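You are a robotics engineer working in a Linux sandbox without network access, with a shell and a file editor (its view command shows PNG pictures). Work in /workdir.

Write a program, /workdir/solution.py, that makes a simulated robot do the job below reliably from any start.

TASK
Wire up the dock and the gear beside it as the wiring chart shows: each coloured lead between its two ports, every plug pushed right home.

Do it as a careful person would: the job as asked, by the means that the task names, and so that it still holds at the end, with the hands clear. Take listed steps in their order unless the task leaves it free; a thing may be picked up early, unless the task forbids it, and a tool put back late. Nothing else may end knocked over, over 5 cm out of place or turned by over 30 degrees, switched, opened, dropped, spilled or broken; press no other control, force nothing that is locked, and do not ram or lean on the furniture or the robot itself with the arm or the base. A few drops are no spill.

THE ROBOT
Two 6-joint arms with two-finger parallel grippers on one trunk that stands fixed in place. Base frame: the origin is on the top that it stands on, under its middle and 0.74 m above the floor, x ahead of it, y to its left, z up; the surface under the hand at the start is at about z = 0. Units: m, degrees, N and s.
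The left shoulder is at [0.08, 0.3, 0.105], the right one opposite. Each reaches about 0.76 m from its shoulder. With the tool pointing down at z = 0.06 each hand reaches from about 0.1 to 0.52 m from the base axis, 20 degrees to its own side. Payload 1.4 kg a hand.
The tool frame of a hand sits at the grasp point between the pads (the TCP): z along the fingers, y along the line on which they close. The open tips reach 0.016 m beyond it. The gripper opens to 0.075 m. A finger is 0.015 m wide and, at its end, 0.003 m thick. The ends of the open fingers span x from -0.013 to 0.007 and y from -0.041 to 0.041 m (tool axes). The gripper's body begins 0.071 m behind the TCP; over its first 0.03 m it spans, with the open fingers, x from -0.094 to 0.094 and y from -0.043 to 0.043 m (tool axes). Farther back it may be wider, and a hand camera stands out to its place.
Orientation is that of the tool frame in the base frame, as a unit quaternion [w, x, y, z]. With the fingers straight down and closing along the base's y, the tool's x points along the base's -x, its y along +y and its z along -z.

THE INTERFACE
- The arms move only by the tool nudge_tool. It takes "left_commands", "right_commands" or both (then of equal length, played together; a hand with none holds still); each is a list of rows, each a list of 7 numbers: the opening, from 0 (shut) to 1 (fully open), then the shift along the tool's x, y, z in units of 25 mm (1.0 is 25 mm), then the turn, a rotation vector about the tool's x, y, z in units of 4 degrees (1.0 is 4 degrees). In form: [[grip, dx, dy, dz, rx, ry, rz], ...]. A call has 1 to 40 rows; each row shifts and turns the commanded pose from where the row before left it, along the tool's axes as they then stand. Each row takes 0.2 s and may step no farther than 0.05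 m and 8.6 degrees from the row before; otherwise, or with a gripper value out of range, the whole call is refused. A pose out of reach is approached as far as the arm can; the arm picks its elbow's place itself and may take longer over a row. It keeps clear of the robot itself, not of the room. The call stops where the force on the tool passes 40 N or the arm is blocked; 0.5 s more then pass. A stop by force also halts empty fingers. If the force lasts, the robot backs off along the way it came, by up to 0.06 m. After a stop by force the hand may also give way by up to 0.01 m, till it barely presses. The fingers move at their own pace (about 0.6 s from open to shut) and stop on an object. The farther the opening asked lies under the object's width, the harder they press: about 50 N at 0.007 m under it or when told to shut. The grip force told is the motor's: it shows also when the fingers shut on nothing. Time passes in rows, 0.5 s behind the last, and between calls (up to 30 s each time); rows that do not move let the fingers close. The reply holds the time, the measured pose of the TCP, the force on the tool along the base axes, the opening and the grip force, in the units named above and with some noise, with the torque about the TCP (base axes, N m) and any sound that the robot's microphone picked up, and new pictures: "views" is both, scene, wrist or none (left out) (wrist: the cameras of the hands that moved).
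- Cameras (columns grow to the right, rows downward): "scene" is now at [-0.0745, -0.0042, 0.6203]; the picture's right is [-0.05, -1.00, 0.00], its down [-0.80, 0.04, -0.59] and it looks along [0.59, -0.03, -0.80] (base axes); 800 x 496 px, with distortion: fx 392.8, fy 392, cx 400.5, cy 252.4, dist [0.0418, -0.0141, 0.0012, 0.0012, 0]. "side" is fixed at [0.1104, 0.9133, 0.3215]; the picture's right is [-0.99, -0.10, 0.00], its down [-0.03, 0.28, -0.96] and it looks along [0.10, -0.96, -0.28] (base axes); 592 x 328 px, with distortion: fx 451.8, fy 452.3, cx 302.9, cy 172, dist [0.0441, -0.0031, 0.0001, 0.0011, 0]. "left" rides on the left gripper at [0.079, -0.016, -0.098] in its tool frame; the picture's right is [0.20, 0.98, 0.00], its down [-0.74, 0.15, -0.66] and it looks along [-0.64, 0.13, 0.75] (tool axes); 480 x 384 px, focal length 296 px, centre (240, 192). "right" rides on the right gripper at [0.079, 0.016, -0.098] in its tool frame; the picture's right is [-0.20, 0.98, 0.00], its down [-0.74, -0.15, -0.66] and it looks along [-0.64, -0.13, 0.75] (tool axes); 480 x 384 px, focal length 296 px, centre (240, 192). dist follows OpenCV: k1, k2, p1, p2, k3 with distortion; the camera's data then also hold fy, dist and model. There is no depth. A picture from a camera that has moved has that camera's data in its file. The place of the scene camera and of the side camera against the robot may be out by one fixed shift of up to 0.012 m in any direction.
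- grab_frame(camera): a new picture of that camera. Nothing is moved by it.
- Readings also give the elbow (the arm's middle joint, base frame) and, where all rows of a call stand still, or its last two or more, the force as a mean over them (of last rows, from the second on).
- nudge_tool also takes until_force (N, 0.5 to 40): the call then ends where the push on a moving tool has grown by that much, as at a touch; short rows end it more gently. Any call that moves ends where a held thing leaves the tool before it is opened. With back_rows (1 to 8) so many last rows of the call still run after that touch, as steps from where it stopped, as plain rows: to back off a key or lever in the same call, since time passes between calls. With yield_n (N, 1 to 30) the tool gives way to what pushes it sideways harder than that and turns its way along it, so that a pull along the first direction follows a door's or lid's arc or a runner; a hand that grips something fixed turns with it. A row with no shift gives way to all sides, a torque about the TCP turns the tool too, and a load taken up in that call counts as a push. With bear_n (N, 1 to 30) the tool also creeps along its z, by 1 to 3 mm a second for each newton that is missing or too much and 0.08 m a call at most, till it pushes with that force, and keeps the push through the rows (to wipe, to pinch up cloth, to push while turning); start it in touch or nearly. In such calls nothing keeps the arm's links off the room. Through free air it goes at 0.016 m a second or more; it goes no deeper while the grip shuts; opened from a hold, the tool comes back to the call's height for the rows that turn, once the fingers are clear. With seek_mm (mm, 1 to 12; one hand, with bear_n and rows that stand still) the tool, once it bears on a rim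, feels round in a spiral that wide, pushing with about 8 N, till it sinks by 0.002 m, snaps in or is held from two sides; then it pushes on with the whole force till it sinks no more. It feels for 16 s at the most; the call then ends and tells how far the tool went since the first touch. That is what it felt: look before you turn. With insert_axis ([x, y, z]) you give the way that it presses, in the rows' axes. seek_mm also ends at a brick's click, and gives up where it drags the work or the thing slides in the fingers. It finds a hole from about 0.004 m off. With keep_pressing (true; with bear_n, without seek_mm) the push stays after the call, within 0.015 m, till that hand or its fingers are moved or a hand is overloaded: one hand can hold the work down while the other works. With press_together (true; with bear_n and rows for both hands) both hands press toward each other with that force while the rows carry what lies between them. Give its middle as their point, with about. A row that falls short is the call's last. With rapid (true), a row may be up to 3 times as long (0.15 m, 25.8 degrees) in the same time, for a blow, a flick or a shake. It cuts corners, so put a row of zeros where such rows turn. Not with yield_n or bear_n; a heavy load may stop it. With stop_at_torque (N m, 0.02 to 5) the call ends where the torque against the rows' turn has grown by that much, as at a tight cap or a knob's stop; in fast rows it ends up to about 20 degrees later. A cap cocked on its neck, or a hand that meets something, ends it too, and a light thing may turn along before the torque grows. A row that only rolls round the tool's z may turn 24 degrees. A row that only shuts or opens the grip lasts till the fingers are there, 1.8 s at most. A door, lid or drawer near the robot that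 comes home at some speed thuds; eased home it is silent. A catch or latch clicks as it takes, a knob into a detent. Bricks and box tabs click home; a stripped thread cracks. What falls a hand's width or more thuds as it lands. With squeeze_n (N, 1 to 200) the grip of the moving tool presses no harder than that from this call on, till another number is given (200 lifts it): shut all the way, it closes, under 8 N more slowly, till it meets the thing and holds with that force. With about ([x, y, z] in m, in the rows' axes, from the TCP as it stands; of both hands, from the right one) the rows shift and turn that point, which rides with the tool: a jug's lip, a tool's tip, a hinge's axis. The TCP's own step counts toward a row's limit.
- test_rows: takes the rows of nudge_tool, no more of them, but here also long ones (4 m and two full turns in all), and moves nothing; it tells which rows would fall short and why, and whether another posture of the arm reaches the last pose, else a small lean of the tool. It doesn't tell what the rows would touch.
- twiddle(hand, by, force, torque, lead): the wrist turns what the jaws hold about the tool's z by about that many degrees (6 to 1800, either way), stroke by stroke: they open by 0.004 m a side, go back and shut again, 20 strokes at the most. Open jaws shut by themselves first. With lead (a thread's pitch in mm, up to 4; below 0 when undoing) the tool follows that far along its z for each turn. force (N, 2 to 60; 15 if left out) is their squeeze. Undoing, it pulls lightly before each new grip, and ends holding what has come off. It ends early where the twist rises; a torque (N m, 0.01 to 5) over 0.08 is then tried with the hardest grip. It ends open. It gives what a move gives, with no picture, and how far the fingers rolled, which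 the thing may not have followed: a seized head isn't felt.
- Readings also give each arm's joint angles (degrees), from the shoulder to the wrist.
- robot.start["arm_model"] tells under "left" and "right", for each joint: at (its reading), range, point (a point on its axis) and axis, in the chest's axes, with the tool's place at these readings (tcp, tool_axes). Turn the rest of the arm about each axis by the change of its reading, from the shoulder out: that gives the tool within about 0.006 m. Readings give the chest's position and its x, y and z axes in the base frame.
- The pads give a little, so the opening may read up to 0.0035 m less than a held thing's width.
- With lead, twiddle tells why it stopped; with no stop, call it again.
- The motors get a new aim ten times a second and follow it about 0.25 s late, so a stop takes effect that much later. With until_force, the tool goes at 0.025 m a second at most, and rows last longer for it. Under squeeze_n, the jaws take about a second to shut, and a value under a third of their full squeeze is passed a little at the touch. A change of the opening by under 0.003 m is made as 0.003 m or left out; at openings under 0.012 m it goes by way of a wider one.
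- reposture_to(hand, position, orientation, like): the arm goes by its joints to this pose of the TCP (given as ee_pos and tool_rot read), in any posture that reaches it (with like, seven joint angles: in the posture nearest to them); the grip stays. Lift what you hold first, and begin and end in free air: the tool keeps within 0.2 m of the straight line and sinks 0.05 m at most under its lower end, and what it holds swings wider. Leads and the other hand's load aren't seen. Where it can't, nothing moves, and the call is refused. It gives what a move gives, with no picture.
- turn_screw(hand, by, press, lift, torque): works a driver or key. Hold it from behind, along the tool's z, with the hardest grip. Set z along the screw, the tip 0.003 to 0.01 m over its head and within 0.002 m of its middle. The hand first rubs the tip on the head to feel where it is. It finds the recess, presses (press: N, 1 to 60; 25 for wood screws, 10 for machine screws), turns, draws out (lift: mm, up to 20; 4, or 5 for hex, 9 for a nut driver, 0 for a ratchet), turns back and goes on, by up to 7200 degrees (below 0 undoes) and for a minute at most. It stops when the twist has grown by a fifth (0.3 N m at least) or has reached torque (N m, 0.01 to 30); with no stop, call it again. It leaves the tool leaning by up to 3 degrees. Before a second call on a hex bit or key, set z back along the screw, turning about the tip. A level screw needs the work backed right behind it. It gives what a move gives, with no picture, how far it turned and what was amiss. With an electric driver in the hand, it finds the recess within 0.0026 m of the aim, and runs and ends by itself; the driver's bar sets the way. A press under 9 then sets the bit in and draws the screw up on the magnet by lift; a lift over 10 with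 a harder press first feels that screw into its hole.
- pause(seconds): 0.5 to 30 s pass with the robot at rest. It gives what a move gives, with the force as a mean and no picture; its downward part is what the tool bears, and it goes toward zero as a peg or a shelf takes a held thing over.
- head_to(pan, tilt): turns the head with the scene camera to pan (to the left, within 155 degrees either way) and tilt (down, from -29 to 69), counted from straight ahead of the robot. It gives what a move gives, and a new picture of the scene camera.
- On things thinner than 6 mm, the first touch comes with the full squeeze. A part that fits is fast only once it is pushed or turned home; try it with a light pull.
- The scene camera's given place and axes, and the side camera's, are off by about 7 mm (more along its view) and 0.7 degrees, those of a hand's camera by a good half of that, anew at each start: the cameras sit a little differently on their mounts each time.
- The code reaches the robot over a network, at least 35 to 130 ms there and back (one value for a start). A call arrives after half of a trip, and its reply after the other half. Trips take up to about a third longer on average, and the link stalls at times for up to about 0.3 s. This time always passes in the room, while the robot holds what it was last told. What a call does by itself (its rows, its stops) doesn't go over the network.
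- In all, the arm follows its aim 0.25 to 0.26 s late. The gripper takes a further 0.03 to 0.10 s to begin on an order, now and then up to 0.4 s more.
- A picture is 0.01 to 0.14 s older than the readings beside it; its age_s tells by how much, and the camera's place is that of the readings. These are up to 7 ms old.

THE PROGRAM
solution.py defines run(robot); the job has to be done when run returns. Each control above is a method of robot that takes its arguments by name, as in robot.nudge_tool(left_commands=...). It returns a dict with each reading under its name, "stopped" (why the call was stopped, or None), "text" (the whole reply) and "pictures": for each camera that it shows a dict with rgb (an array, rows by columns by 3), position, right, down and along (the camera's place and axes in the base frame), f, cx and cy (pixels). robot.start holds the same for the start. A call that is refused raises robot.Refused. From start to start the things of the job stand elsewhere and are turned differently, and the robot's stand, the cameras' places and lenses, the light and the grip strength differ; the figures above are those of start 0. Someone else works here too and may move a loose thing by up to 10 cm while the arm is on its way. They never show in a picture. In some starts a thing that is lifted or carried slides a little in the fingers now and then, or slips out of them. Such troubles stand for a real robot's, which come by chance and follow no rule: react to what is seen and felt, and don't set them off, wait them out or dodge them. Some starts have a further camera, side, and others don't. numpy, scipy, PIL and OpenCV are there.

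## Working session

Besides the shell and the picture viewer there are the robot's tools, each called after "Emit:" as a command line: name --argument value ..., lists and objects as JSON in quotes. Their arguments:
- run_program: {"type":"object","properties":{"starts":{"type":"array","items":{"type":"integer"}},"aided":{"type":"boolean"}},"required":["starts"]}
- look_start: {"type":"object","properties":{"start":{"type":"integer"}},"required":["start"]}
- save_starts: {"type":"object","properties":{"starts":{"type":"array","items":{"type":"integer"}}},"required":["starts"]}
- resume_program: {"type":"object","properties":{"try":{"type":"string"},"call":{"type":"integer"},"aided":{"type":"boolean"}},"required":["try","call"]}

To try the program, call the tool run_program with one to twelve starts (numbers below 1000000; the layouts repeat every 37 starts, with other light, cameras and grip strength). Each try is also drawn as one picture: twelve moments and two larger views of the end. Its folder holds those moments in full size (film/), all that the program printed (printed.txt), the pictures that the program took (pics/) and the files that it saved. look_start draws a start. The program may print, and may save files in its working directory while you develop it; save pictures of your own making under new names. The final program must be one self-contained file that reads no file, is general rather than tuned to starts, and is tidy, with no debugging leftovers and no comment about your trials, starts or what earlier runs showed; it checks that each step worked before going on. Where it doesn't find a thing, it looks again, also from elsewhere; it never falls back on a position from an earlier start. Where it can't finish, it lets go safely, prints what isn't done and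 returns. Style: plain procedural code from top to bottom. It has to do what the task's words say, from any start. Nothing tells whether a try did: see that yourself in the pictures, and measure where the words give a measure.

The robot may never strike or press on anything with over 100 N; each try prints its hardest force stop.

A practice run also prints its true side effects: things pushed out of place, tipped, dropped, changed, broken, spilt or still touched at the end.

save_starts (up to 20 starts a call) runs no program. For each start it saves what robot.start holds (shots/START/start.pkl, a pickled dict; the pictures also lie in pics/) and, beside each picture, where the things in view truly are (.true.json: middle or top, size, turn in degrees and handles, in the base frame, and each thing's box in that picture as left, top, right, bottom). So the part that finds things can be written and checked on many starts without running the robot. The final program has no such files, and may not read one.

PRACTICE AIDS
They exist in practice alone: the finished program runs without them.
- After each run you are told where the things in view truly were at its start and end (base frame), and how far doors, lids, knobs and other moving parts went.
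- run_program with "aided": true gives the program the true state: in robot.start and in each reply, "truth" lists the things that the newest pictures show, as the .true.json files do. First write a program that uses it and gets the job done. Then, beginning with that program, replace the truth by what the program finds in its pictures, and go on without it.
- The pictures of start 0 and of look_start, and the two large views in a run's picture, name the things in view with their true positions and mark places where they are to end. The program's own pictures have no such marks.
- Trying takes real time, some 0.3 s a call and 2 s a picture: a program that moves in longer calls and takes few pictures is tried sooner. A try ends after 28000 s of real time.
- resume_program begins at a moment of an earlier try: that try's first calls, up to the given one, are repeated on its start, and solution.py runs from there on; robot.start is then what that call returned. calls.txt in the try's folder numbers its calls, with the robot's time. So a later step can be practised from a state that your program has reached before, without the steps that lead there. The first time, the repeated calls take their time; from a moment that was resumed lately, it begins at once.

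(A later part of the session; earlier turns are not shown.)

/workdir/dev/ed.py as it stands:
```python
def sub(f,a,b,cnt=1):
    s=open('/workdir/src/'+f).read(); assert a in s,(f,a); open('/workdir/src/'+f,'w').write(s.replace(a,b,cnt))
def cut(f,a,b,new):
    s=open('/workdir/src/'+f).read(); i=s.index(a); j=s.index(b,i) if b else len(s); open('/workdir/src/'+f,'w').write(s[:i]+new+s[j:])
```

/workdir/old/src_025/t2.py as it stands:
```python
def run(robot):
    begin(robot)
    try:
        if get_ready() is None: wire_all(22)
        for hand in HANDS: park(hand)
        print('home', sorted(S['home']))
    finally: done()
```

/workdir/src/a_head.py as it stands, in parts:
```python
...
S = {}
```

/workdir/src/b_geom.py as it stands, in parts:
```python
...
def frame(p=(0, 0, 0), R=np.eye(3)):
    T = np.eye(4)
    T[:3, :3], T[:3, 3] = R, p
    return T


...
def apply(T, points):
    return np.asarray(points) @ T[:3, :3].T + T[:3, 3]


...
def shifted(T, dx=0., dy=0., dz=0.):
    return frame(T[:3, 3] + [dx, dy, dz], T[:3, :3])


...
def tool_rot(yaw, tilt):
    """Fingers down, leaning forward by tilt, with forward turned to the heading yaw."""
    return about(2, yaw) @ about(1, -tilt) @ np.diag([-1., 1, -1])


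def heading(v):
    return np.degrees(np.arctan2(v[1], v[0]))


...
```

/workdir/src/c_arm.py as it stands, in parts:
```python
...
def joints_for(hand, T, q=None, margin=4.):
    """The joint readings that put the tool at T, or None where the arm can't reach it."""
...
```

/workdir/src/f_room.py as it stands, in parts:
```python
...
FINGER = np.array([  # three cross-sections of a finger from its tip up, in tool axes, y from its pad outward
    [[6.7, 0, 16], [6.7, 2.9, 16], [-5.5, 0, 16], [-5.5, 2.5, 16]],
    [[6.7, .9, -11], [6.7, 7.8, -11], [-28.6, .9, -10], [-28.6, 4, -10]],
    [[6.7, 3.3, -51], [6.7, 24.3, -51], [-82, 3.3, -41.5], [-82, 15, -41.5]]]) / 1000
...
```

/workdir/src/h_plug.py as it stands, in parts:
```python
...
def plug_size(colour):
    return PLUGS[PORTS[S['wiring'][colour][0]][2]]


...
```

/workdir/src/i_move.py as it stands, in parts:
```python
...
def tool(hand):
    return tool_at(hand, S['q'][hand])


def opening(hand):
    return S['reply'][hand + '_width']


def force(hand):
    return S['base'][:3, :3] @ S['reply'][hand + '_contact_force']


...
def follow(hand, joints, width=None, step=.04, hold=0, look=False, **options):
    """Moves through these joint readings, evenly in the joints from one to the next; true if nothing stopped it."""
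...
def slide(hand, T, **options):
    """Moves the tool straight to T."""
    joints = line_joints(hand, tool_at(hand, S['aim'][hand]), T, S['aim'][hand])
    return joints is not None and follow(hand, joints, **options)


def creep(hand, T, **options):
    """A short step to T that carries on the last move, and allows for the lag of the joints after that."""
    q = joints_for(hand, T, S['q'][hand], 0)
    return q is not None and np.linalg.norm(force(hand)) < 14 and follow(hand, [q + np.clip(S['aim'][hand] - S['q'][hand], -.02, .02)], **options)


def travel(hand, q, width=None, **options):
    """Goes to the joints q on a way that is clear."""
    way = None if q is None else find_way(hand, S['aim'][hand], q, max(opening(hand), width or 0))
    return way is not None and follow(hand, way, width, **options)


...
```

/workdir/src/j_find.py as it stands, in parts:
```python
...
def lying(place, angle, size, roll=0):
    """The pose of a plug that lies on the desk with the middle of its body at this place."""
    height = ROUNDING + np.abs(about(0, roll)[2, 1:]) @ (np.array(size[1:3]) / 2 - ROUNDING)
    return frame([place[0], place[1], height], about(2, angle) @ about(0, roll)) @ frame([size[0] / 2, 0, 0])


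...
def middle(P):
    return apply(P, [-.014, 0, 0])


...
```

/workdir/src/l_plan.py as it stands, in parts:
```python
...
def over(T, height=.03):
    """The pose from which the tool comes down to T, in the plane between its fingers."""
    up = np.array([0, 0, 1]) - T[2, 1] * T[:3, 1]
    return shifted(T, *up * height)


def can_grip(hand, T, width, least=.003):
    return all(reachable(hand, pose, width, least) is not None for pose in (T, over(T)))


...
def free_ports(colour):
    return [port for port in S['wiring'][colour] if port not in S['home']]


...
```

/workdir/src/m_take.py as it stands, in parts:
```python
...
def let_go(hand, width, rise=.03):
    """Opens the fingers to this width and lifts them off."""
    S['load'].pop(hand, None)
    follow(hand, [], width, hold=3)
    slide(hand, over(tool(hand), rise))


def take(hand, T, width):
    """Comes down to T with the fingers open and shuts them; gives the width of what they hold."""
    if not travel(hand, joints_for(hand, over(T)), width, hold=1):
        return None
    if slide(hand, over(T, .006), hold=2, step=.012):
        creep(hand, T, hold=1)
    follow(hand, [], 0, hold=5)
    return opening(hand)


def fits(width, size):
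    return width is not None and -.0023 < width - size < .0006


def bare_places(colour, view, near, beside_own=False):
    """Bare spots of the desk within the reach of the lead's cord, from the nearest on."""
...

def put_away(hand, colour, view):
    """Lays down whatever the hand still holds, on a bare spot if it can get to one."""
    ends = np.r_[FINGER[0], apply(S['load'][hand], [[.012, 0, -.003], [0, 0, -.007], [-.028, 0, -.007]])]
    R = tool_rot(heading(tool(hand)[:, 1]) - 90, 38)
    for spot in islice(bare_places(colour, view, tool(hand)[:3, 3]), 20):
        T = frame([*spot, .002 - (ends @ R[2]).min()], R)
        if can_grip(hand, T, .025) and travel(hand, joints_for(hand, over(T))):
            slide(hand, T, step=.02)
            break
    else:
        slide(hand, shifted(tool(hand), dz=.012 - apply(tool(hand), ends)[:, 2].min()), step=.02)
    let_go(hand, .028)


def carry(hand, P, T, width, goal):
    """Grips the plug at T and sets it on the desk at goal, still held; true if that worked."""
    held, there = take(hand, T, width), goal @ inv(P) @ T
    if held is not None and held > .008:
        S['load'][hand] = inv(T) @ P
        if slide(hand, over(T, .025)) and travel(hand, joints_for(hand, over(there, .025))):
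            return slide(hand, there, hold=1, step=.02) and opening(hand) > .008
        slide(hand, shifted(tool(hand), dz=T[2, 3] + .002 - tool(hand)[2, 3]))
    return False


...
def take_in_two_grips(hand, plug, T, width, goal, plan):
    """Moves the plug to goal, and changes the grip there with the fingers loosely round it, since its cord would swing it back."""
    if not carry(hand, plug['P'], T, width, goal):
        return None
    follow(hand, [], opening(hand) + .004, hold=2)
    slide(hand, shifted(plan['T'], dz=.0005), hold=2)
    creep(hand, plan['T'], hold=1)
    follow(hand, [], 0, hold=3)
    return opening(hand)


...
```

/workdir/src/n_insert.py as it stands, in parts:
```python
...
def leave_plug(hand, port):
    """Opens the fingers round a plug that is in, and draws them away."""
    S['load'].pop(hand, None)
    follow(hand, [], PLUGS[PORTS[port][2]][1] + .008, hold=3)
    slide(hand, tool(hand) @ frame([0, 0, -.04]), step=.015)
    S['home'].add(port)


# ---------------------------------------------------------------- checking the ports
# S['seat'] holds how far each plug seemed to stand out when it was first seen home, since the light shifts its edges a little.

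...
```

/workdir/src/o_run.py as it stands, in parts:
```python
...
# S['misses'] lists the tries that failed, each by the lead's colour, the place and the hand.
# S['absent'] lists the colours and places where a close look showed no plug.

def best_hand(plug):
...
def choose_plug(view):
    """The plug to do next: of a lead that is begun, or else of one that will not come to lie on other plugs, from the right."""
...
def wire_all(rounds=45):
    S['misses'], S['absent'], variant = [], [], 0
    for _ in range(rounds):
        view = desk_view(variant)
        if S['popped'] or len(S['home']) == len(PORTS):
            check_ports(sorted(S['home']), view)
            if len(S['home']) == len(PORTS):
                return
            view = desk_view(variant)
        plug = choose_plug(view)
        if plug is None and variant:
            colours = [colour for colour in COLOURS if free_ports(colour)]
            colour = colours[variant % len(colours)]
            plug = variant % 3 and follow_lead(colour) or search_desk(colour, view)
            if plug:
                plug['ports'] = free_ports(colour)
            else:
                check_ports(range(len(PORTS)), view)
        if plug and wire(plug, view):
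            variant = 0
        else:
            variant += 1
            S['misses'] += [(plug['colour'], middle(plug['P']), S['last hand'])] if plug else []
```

```bash
cd /workdir && cp -r src old/src_047 && python - <<'E'
exec(open('/workdir/dev/ed.py').read())
cut('m_take.py','def take(hand, T, width):','def fits(','''def shut_at(hand, T):
    """Comes the last bit down to T, eases off if the fingertips lean on the desk, and shuts them; gives the width of what they hold."""
    creep(hand, T, hold=1)
    if force(hand)[2] > 15:
        follow(hand, [(S['aim'][hand] + S['q'][hand]) / 2])
    follow(hand, [], 0, hold=5)
    return opening(hand)


def take(hand, T, width):
    """Comes down to T with the fingers open to this width and shuts them; gives the width of what they hold."""
    if not travel(hand, joints_for(hand, over(T)), width, hold=1):
        return None
    return shut_at(hand, T if slide(hand, over(T, .006), hold=2, step=.012) else tool(hand))


''')
cut('m_take.py','def put_away(','def carry(','''def put_away(hand, colour, view):
    """Lays down whatever the hand still holds, in the open if it can get there, and notes where to look for the plug."""
    ends = np.r_[FINGER[0], apply(S['load'][hand], [[.012, 0, -.003], [0, 0, -.007], [-.028, 0, -.007]])]
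    R = tool_rot(heading(tool(hand)[:, 1]) - 90, 38)
    if opening(hand) > .001:
        for spot in islice(bare_places(colour, view, np.array([-.17, tool(hand)[1, 3]])), 30):
            T = frame([*spot, .002 - (ends @ R[2]).min()], R)
            if can_grip(hand, T, .025) and travel(hand, joints_for(hand, over(T))):
                slide(hand, T, step=.02)
                break
        else:
            slide(hand, shifted(tool(hand), dz=.012 - apply(tool(hand), ends)[:, 2].min()), step=.02)
    P = tool(hand) @ S['load'][hand]
    S['laid'] = dict(colour=colour, P=lying(middle(P), heading(P[:, 0]), plug_size(colour)))
    let_go(hand, .028)


''')
sub('m_take.py','''    slide(hand, shifted(plan['T'], dz=.0005), hold=2)
    creep(hand, plan['T'], hold=1)
    follow(hand, [], 0, hold=3)
    return opening(hand)
''','''    slide(hand, shifted(plan['T'], dz=.002), hold=2)
    return shut_at(hand, plan['T'])
''')
sub('n_insert.py','''    S['home'].add(port)


# ----''','''    S['home'].add(port)
    S['laid'] = None


# ----''')
sub('o_run.py','''        plug = choose_plug(view)
        if plug is None and variant:''','''        laid, S['laid'] = S['laid'], None
        plug = dict(laid, ports=free_ports(laid['colour'])) if laid and variant < 3 else choose_plug(view)
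        if plug is None and variant:''')
sub('o_run.py',"S['misses'], S['absent'], variant = [], [], 0","S['misses'], S['absent'], S['laid'], variant = [], [], None, 0")
sub('o_run.py',"# S['absent'] lists the colours and places where a close look showed no plug.","# S['absent'] lists the colours and places where a close look showed no plug.\n# S['laid'] is the plug that had to be laid down last.")
E
cat src/j_find.py src/f_room.py; cat src/t2.py
```

```text
# ---------------------------------------------------------------- finding the loose plugs

def solid_mask(pic, C, hands):
    """The pixels that show the devices, the plugs that are in, the wall, the robot's pole and feet, or these arms."""
    plugged = [[-.04, PORTS[n][3] - .009, .022, 0, PORTS[n][3] + .009, .038] for n in S['home']]
    mask, outlines = np.zeros(pic['rgb'].shape[:2], np.uint8), []
    for box in np.r_[BOXES[:8].clip([-1, -1, 0] * 2), np.reshape(plugged, (-1, 6))]:
        for share in np.arange(4) / 4:
            low, size = box[:3], box[3:] - box[:3]
            corners = low + ((CORNERS + 1) / [2, 8, 2] + [0, share, 0]) * np.minimum(size, [.15, 1, 1])
            if ((corners - C[:3, 3]) @ C[:3, 2]).min() > .01:
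                outlines.append(project(pic, C, corners))
    balls = [(c, r - .008) for c, r in zip(*fixed_balls())]
    for hand in hands:
        balls += [(c, max(r - .01, .012)) for c, r in zip(*arm_balls(hand, S['q'][hand], opening(hand)))]
    for side in (-.3, .3):
        plate = apply(S['base'], CORNERS * [.045, .11, 0] + [.06, side, 0])
        if ((plate - C[:3, 3]) @ C[:3, 2]).min() > .01:
            outlines.append(project(pic, C, plate))
    for centre, radius in balls:
        if (centre - C[:3, 3]) @ C[:3, 2] > radius + .02:
            outlines.append(project(pic, C, centre + radius * GLOBE))
    for points in outlines:
        cv2.fillConvexPoly(mask, cv2.convexHull(np.int32(np.clip(points, -4000, 4000))), 1)
    return mask > 0


def make_view(pic, C, hidden, low, high, cell):
    """A picture with its camera's pose, and for each cell of a map of the desk from low to high the pixel that shows it."""
    xs, ys = np.arange(low[0], high[0], cell), np.arange(low[1], high[1], cell)
    points = np.dstack([*np.meshgrid(xs, ys, indexing='ij'), np.full((len(xs), len(ys)), .006)])
    pixels = np.float32(project(pic, C, points).reshape(len(xs), len(ys), 2))
    pixels[((points - C[:3, 3]) @ C[:3, 2] < .03) | (points[..., 1] < WALL_Y)] = -9
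    desk = (points[..., 0] < .005) | (points[..., 1] > DEVICES['speaker'][0]) | (points[..., 1] < DEVICES['power unit'][1])
    return dict(pic=pic, C=C, hidden=hidden, low=np.array(low), cell=cell, pixels=pixels,
                seen=cv2.remap(np.float32(~hidden), pixels, None, cv2.INTER_NEAREST) * desk)


def desk_map(view, colour):
    return cv2.remap(colour_maps(view['pic'])[colour], view['pixels'], None, cv2.INTER_LINEAR)


def plug_template(size, angle, smear, cell, half):
    """Weights that reward the colour on a plug that lies at this angle, and punish it around the plug."""
    length, width, height = size[:3]
    ends = np.array([[1, 1], [1, -1], [-1, 1], [-1, -1]])

    def drawn(*parts):
        mask = np.zeros((2 * half + 1,) * 2, np.uint8)
        for points, high in parts:
            points = np.array(points) @ about(2, angle)[:2, :2].T
            points = np.r_[points + smear * high / 2, points - smear * high / 2][:, ::-1] / cell + half
            cv2.fillConvexPoly(mask, cv2.convexHull(np.int32(points * 16)), 1, cv2.LINE_8, 4)
        return mask
    rear = -length / 2
    body = drawn((ends * [length / 2 - .002, width / 2 - .002], height * .8))
    relief = drawn(([[rear, .003], [rear, -.003], [rear - .01, .0012], [rear - .01, -.0012]], .004)) & ~body
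    ring = drawn((ends * [length / 2 + .008, width / 2 + .005], height)) & ~drawn(
        (ends * [length / 2 + .001, width / 2 + .0005], height), (ends * [.01, .005] + [rear - .008, 0], .008))
    front = drawn((ends * [.004, .004] + [length / 2 + .006, 0], 0)) & ring
    return np.float32(.75 * body / body.sum() + .25 * relief / max(relief.sum(), 1) - .8 * ring / ring.sum() - .2 * front / max(front.sum(), 1))


def lying(place, angle, size, roll=0):
    """The pose of a plug that lies on the desk with the middle of its body at this place."""
    height = ROUNDING + np.abs(about(0, roll)[2, 1:]) @ (np.array(size[1:3]) / 2 - ROUNDING)
    return frame([place[0], place[1], height], about(2, angle) @ about(0, roll)) @ frame([size[0] / 2, 0, 0])


def roll_of(P):
    return np.degrees(np.arctan2(P[2, 1], P[2, 2]))


def middle(P):
    return apply(P, [-.014, 0, 0])


def trace_cord(view, colour, P, steps=20):
    """Points along the cord from the plug on, 8 mm apart, and how clearly a thin line of its colour shows at each."""
    shown, at, angle, points, marks = colour_maps(view['pic'])[colour], apply(P, [-.038, 0, 0])[:2], np.radians(heading(-P[:, 0])), [], []
    for _ in range(steps):
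        angles = angle + np.radians(np.arange(-40, 41, 5))
        ways = np.c_[np.cos(angles), np.sin(angles)]
        spots = at + ways[:, None, None] * np.array([.004, .008, .012, .016])[:, None, None] + (ways @ [[0, 1], [-1, 0]])[:, None, None] * np.c_[[0, -.007, .007]]
        pixels = project(view['pic'], view['C'], np.insert(spots, 2, .003, axis=3))
        seen = cv2.remap(shown, np.float32(pixels)[None], None, cv2.INTER_LINEAR).reshape(len(angles), 4, 3).mean(1)
        ridge = seen[:, 0] - .5 * seen[:, 1:].mean(1) - .5 * seen[:, 1:].max(1)
        best = np.argmax(ridge - .25 * (angles - angle) ** 2)
        at, angle = at + .008 * ways[best], angles[best]
        points.append(at)
        marks.append(ridge[best])
    return np.array(points), np.array(marks)


def find_plugs(view, colour, most=8):
    """The plugs of this colour that lie in the view, the surest first."""
    size, cell, C = plug_size(colour), view['cell'], view['C']
    half, reach = round(.036 / cell), round(.008 / cell)
    shown = np.pad(desk_map(view, colour), half + reach)
    blobs, found = cv2.GaussianBlur(shown, (0, 0), .004 / cell), []
    blobs = (blobs - np.maximum(0, 2 * cv2.GaussianBlur(shown, (0, 0), .014 / cell) - .7))[half + reach:-half - reach, half + reach:-half - reach]
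    blobs *= view['seen']
    hidden = view['hidden'] | (cv2.blur(np.max([colour_maps(view['pic'])[c] for c in COLOURS if c not in (colour, 'black')], 0), (3, 3)) > .5)
    for _ in range(most):
        _, peak, _, (j, i) = cv2.minMaxLoc(blobs)
        if peak < .35:
            break
        cv2.circle(blobs, (j, i), round(.014 / cell), 0, -1)
        place = view['low'] + np.array([i, j]) * cell
        smear, best = (place - C[:2, 3]) / (C[2, 3] - .006), (-1,)
        for angle in range(0, 360, 15):
            scores = cv2.matchTemplate(shown[i:i + 2 * (half + reach) + 1, j:j + 2 * (half + reach) + 1], plug_template(size, angle, smear, cell, half), cv2.TM_CCORR)
            _, score, _, at = cv2.minMaxLoc(scores)
            best = max(best, (score, angle, at))
        if best[0] > .35:
            P = lying(place + (np.array(best[2][::-1]) - reach) * cell, best[1], size)
            fit = fit_plug(view['pic'], C, colour, P, (.005, .005, 0, 0, 0, .2), hidden)
            if fit:
                cord, marks = trace_cord(view, colour, fit['P'])
                sure = best[0] - 1.5 * fit['miss'] + .4 * min(marks[:6].mean(), .6) - .5 * max(0, .8 - fit['share'])
                found.append(dict(colour=colour, P=fit['P'], sure=sure, cord=cord, marks=marks, view=view, hidden=hidden))
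    found = sorted([plug for plug in found if plug['sure'] > .35], key=lambda plug: -plug['sure'])
    return [plug for n, plug in enumerate(found) if all(np.linalg.norm(middle(plug['P']) - middle(other['P'])) > .014 for other in found[:n])]


def rolled_pose(plug, held):
    """How a plug lies that its twisted cord may have rolled, given the wrong width that a grip on it has read."""
    view, P, size = plug['view'], plug['P'], plug_size(plug['colour'])
    edgewise, poses = abs(held + .001 - size[2]) < .001, [(np.inf, P)]
    for roll in (0, 30, -30, 45) + (-45, 60, -60) * (size[1] > size[2]) + (90,) * int(edgewise):
        fit = fit_plug(view['pic'], view['C'], plug['colour'], lying(middle(P), heading(P[:, 0]), size, roll), (.005, .005, 0, 0, 0, .2), plug['hidden'])
        poses += [(fit['miss'] * (1 if roll else 1.2 if edgewise else .85), fit['P'])] if fit else []
    return min(poses, key=lambda pose: pose[0])[1]


def covered(view, points, colours):
    """How surely each of these places shows a lead of one of the colours."""
    pixels = project(view['pic'], view['C'], points)
    return np.max([sample(colour_maps(view['pic'])[colour], pixels) for colour in colours], 0) * ~sample(view['hidden'], pixels)


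def crossings(plug):
    """How far behind the body's front other leads lie on the plug or on the first part of its cord, as a list of distances."""
    P, size = plug['P'], plug_size(plug['colour'])
    backs, others = np.arange(-size[3], .1, .0005), [colour for colour in COLOURS if colour != plug['colour']]
    spine = np.r_[apply(P, [[size[3], 0, 0], [-size[0] - RELIEF[0], 0, 0]])[:, :2], plug['cord']]
    marks = np.r_[-size[3], size[0] + RELIEF[0] + .008 * np.arange(len(spine) - 1)]
    heights = np.interp(backs, [-size[3], 0, size[0], size[0] + RELIEF[0], .06], [.009, size[2], size[2], .008, .004])
    points = np.c_[np.interp(backs, marks, spine[:, 0]), np.interp(backs, marks, spine[:, 1]), heights]
    over_tip = covered(plug['view'], points, [colour for colour in others if colour != 'black'])
    on_top = np.where(backs < .002, over_tip, covered(plug['view'], points, others)) > .6
    return backs[1:-1][on_top[2:] & on_top[1:-1] & on_top[:-2]]


def crowding(plug):
    """The area, in square millimetres, of cords and other plugs that lie where the fingers come down beside the plug."""
    view, P, size = plug['view'], plug['P'], plug_size(plug['colour'])
    points = apply(P, [(x, side * (size[1] / 2 + y), .003 - size[2] / 2) for x in np.arange(-.028, -.006, .001)
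                       for y in np.arange(.001, .009, .001) for side in (1, -1)])
    body, relief, scale = plug_distances(view['pic'], view['C'], P, size, project(view['pic'], view['C'], points))
    outside = np.minimum(body, relief) > .002 * scale + 1
    others = covered(view, points, [colour for colour in COLOURS if colour not in (plug['colour'], 'black')])
    return int((np.maximum(others, covered(view, points, [plug['colour'], 'black']) * outside) > .65).sum())


def read_chart(pic, C):
    """The two ports of each colour, from the twelve wires that leave the chart's drawing of the devices; None if they aren't clearly seen."""
    ys, readings = np.arange(.21, -.31, -.001), []
    for z in np.arange(.175, .235, .003):
        pixels = project(pic, C, np.c_[np.full(len(ys), .19 + .3 * (z - .1)), ys, np.full(len(ys), z)])
        line = cv2.blur(cv2.remap(pic['rgb'], np.float32(pixels)[None], None, cv2.INTER_LINEAR).astype(np.float32), (3, 1))
        ink = 1 - line[0] / (cv2.morphologyEx(line, cv2.MORPH_CLOSE, np.ones((1, 19)))[0] + 1)
        depth = ink.max(1)
        wires = np.flatnonzero((depth == cv2.dilate(depth[None], np.ones((1, 15)))[0]) & (depth > .22))
        wires = wires[(np.diff(wires, prepend=3) > 7) & (wires < len(ys) - 10)]
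        for first in range(len(wires) - len(PORTS) + 1):
            unlike = cdist(ink[wires[first:first + len(PORTS)]], np.repeat(INKS, 2, 0), 'cosine')
            ports, ends = linear_sum_assignment(unlike)
            pairs = np.sort(np.argsort(ends).reshape(-1, 2)).tolist()
            if unlike[ports, ends].max() < .04 and all(PORTS[a][2] == PORTS[b][2] for a, b in pairs):
                readings.append(pairs)
    best = max(readings, key=readings.count, default=None)
    return dict(zip(COLOURS, best)) if readings.count(best) >= max(3, .7 * len(readings)) else None


# ---------------------------------------------------------------- keeping clear of things

WALL_Y = -.65
BOXES = np.array([[0, right, -1, depth, left, height] for left, right, height, depth, _ in DEVICES.values()] + [
    [.05, -.36, -1, .09, -.23, .17],  # the router's aerials
    [.09, -.29, -1, 1, .19, .25], [.15, -.29, -1, 1, .19, .6],  # the chart on its stand
    [.24, -2, -1, 1, 2, 2], [-2, -2, -1, 2, WALL_Y, 2]])
FINGER = np.array([  # three cross-sections of a finger from its tip up, in tool axes, y from its pad outward
    [[6.7, 0, 16], [6.7, 2.9, 16], [-5.5, 0, 16], [-5.5, 2.5, 16]],
    [[6.7, .9, -11], [6.7, 7.8, -11], [-28.6, .9, -10], [-28.6, 4, -10]],
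    [[6.7, 3.3, -51], [6.7, 24.3, -51], [-82, 3.3, -41.5], [-82, 15, -41.5]]]) / 1000
FINGER_POINTS = np.r_[np.linspace(FINGER[0], FINGER[1], 5).reshape(-1, 3), np.linspace(FINGER[1], FINGER[2], 8)[1:].reshape(-1, 3),
                      [[-.094, 0, -.043], [-.094, .02, -.043], [-.094, .02, -.06], [-.045, .033, -.052], [.007, .033, -.052]]]
PALM = np.array([[x, y, -.073, .012] for x in (-.082, -.043, -.004) for y in (-.036, 0, .036)] + [[-.043, 0, z, .038] for z in (-.105, -.14, -.175)])


def arm_balls(hand, q, width, loaded=True):
    """Points on the fingers, then balls that cover a held plug, the rest of the hand and the arm down to its shoulder."""
    T, axes, points = forward(S['arm'][hand], q)
    lens, fingers = S['mount'][hand], FINGER_POINTS + [0, width / 2, 0]
    cube = lens[:3, 3] - .012 * lens[:3, 2]
    rise = np.cross(points[3] - points[2], axes[2]) * .23
    load = apply(S['load'][hand], [[.008, 0, 0], [-.006, 0, 0]]) if loaded and hand in S['load'] else np.zeros((0, 3))
    centres = np.r_[apply(T, np.r_[fingers, fingers * [1, -1, 1], load, [cube, cube * [.5, .5, 1] - [0, 0, .008]], PALM[:, :3]]),
                    [points[4] + .028 * axes[4], points[3]], np.linspace(points[3], points[2] + rise, 5)[1:], np.linspace(points[2], points[1], 4)]
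    return centres, np.r_[np.zeros(2 * len(fingers)), [.007] * len(load), .014, .008, PALM[:, 3], [.055] * 2, [.06] * 8]


def fixed_balls():
    """Balls that cover the head's pole and both arms' feet."""
    left, right = (moved(S['base'], S['cal'][hand][:6]) for hand in HANDS)
    pole = apply((left + right) / 2, np.linspace([0, 0, .03], [-.11, 0, .58], 9))
    feet = [apply(base, [.06, y, z]) for base, y in ((left, .3), (right, -.3)) for z in (.03, .1)]
    return np.r_[pole, feet], np.r_[[.065] * 2, [.04] * 7, [.055] * 4]


def robot_balls(hand):
    """Balls that cover the other arm and the robot's fixed parts."""
    other = HANDS[hand == 'left']
    (centres, radii), (fixed, sizes) = arm_balls(other, S['q'][other], .075), fixed_balls()
    keep = (radii > 0) | (np.arange(len(radii)) % 5 == 0)
    return np.r_[centres[keep], fixed], np.r_[radii[keep] + .02, sizes + np.r_[np.zeros(9), 0, .025, 0, .025]]


def clearance(hand, q, width, floor=0., others=None, loaded=True):
    """How far the arm is from the devices, the room, the plugs that are in, the rest of the robot, and the given floor."""
    centres, radii = arm_balls(hand, q, width, loaded)
    plugged = [[-.055, PORTS[n][3] - .009, -1, 0, PORTS[n][3] + .009, .038] for n in S['home']]
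    boxes = np.r_[BOXES, np.reshape(plugged, (-1, 6))]
    out = np.maximum(boxes[:, :3] - centres[:, None], centres[:, None] - boxes[:, 3:])
    room = (np.linalg.norm(np.maximum(out, 0), axis=2) + np.minimum(out.max(2), 0)).min(1)
    room = np.minimum(room, np.minimum(centres[:, 2] - floor, centres[:, 0] - S['base'][0, 3] + .21))
    balls, sizes = robot_balls(hand) if others is None else others
    body = (cdist(centres[:-4], np.r_[balls, centres[-3:]]) - np.r_[sizes, radii[-3:] - .025]).min(1)
    return min((room - radii).min(), (body - radii[:-4])[:-2].min())


def way_clearance(hand, a, b, width, floor, least):
    """True if the arm keeps the least clearance on its way from the joints a to b."""
    others, count = robot_balls(hand), int(np.abs(b - a) @ [.5, .5, .4, .2, .2, .1] / .015) + 2
    shares = sorted(np.linspace(0, 1, count)[1:], key=lambda s: s * 4.7 % 1)
    return all(clearance(hand, a + (b - a) * s, width, floor, others) > least for s in shares)


def find_way(hand, a, b, width):
    """Joint readings that lead from a to b with the fingers above the leads, or None."""
    floor = .012
    least = min(.012, clearance(hand, a, width, floor) - .002, clearance(hand, b, width, floor) - .002)

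    def raised(q, back, up):
        return joints_for(hand, shifted(tool_at(hand, q), -back, 0, up), q, 0)

    def ways():
        yield [b]
        lifts = ((0, .03), (.04, .02), (.04, .06), (0, .1), (.08, .12))
        for lift in lifts:
            yield [raised((a + b) / 2, *lift), b]
            yield [raised(a, *lift), raised(b, *lift), b]
            yield [raised(a, *lift), raised((a + b) / 2, lift[0] * 2, lift[1] * 1.5), raised(b, *lift), b]
        for share in () if hand in S['load'] else (.5, .2, .8, 0, 1):
            for lean in (0, -20, 15):
                middle = np.r_[a[0] + (b[0] - a[0]) * share, np.radians([lean, 95 - .75 * lean, 80, 90, 0])]
                yield [middle, b]
                for lift in lifts[1:4]:
                    yield [raised(a, *lift), middle, raised(b, *lift), b]
    for way in ways():
        if all(q is not None for q in way) and all(way_clearance(hand, p, q, width, floor, least) for p, q in zip([a] + way, way)):
            return way
    return None
_run, _wire_all = run, wire_all
def wire_all(): _wire_all(24)
def run(robot):
    try: _run(robot)
    finally: done()
```

```bash
cd /workdir && ./mk t2.py && python -c "import ast;ast.parse(open('solution.py').read())"
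```

```text
(no output)
```

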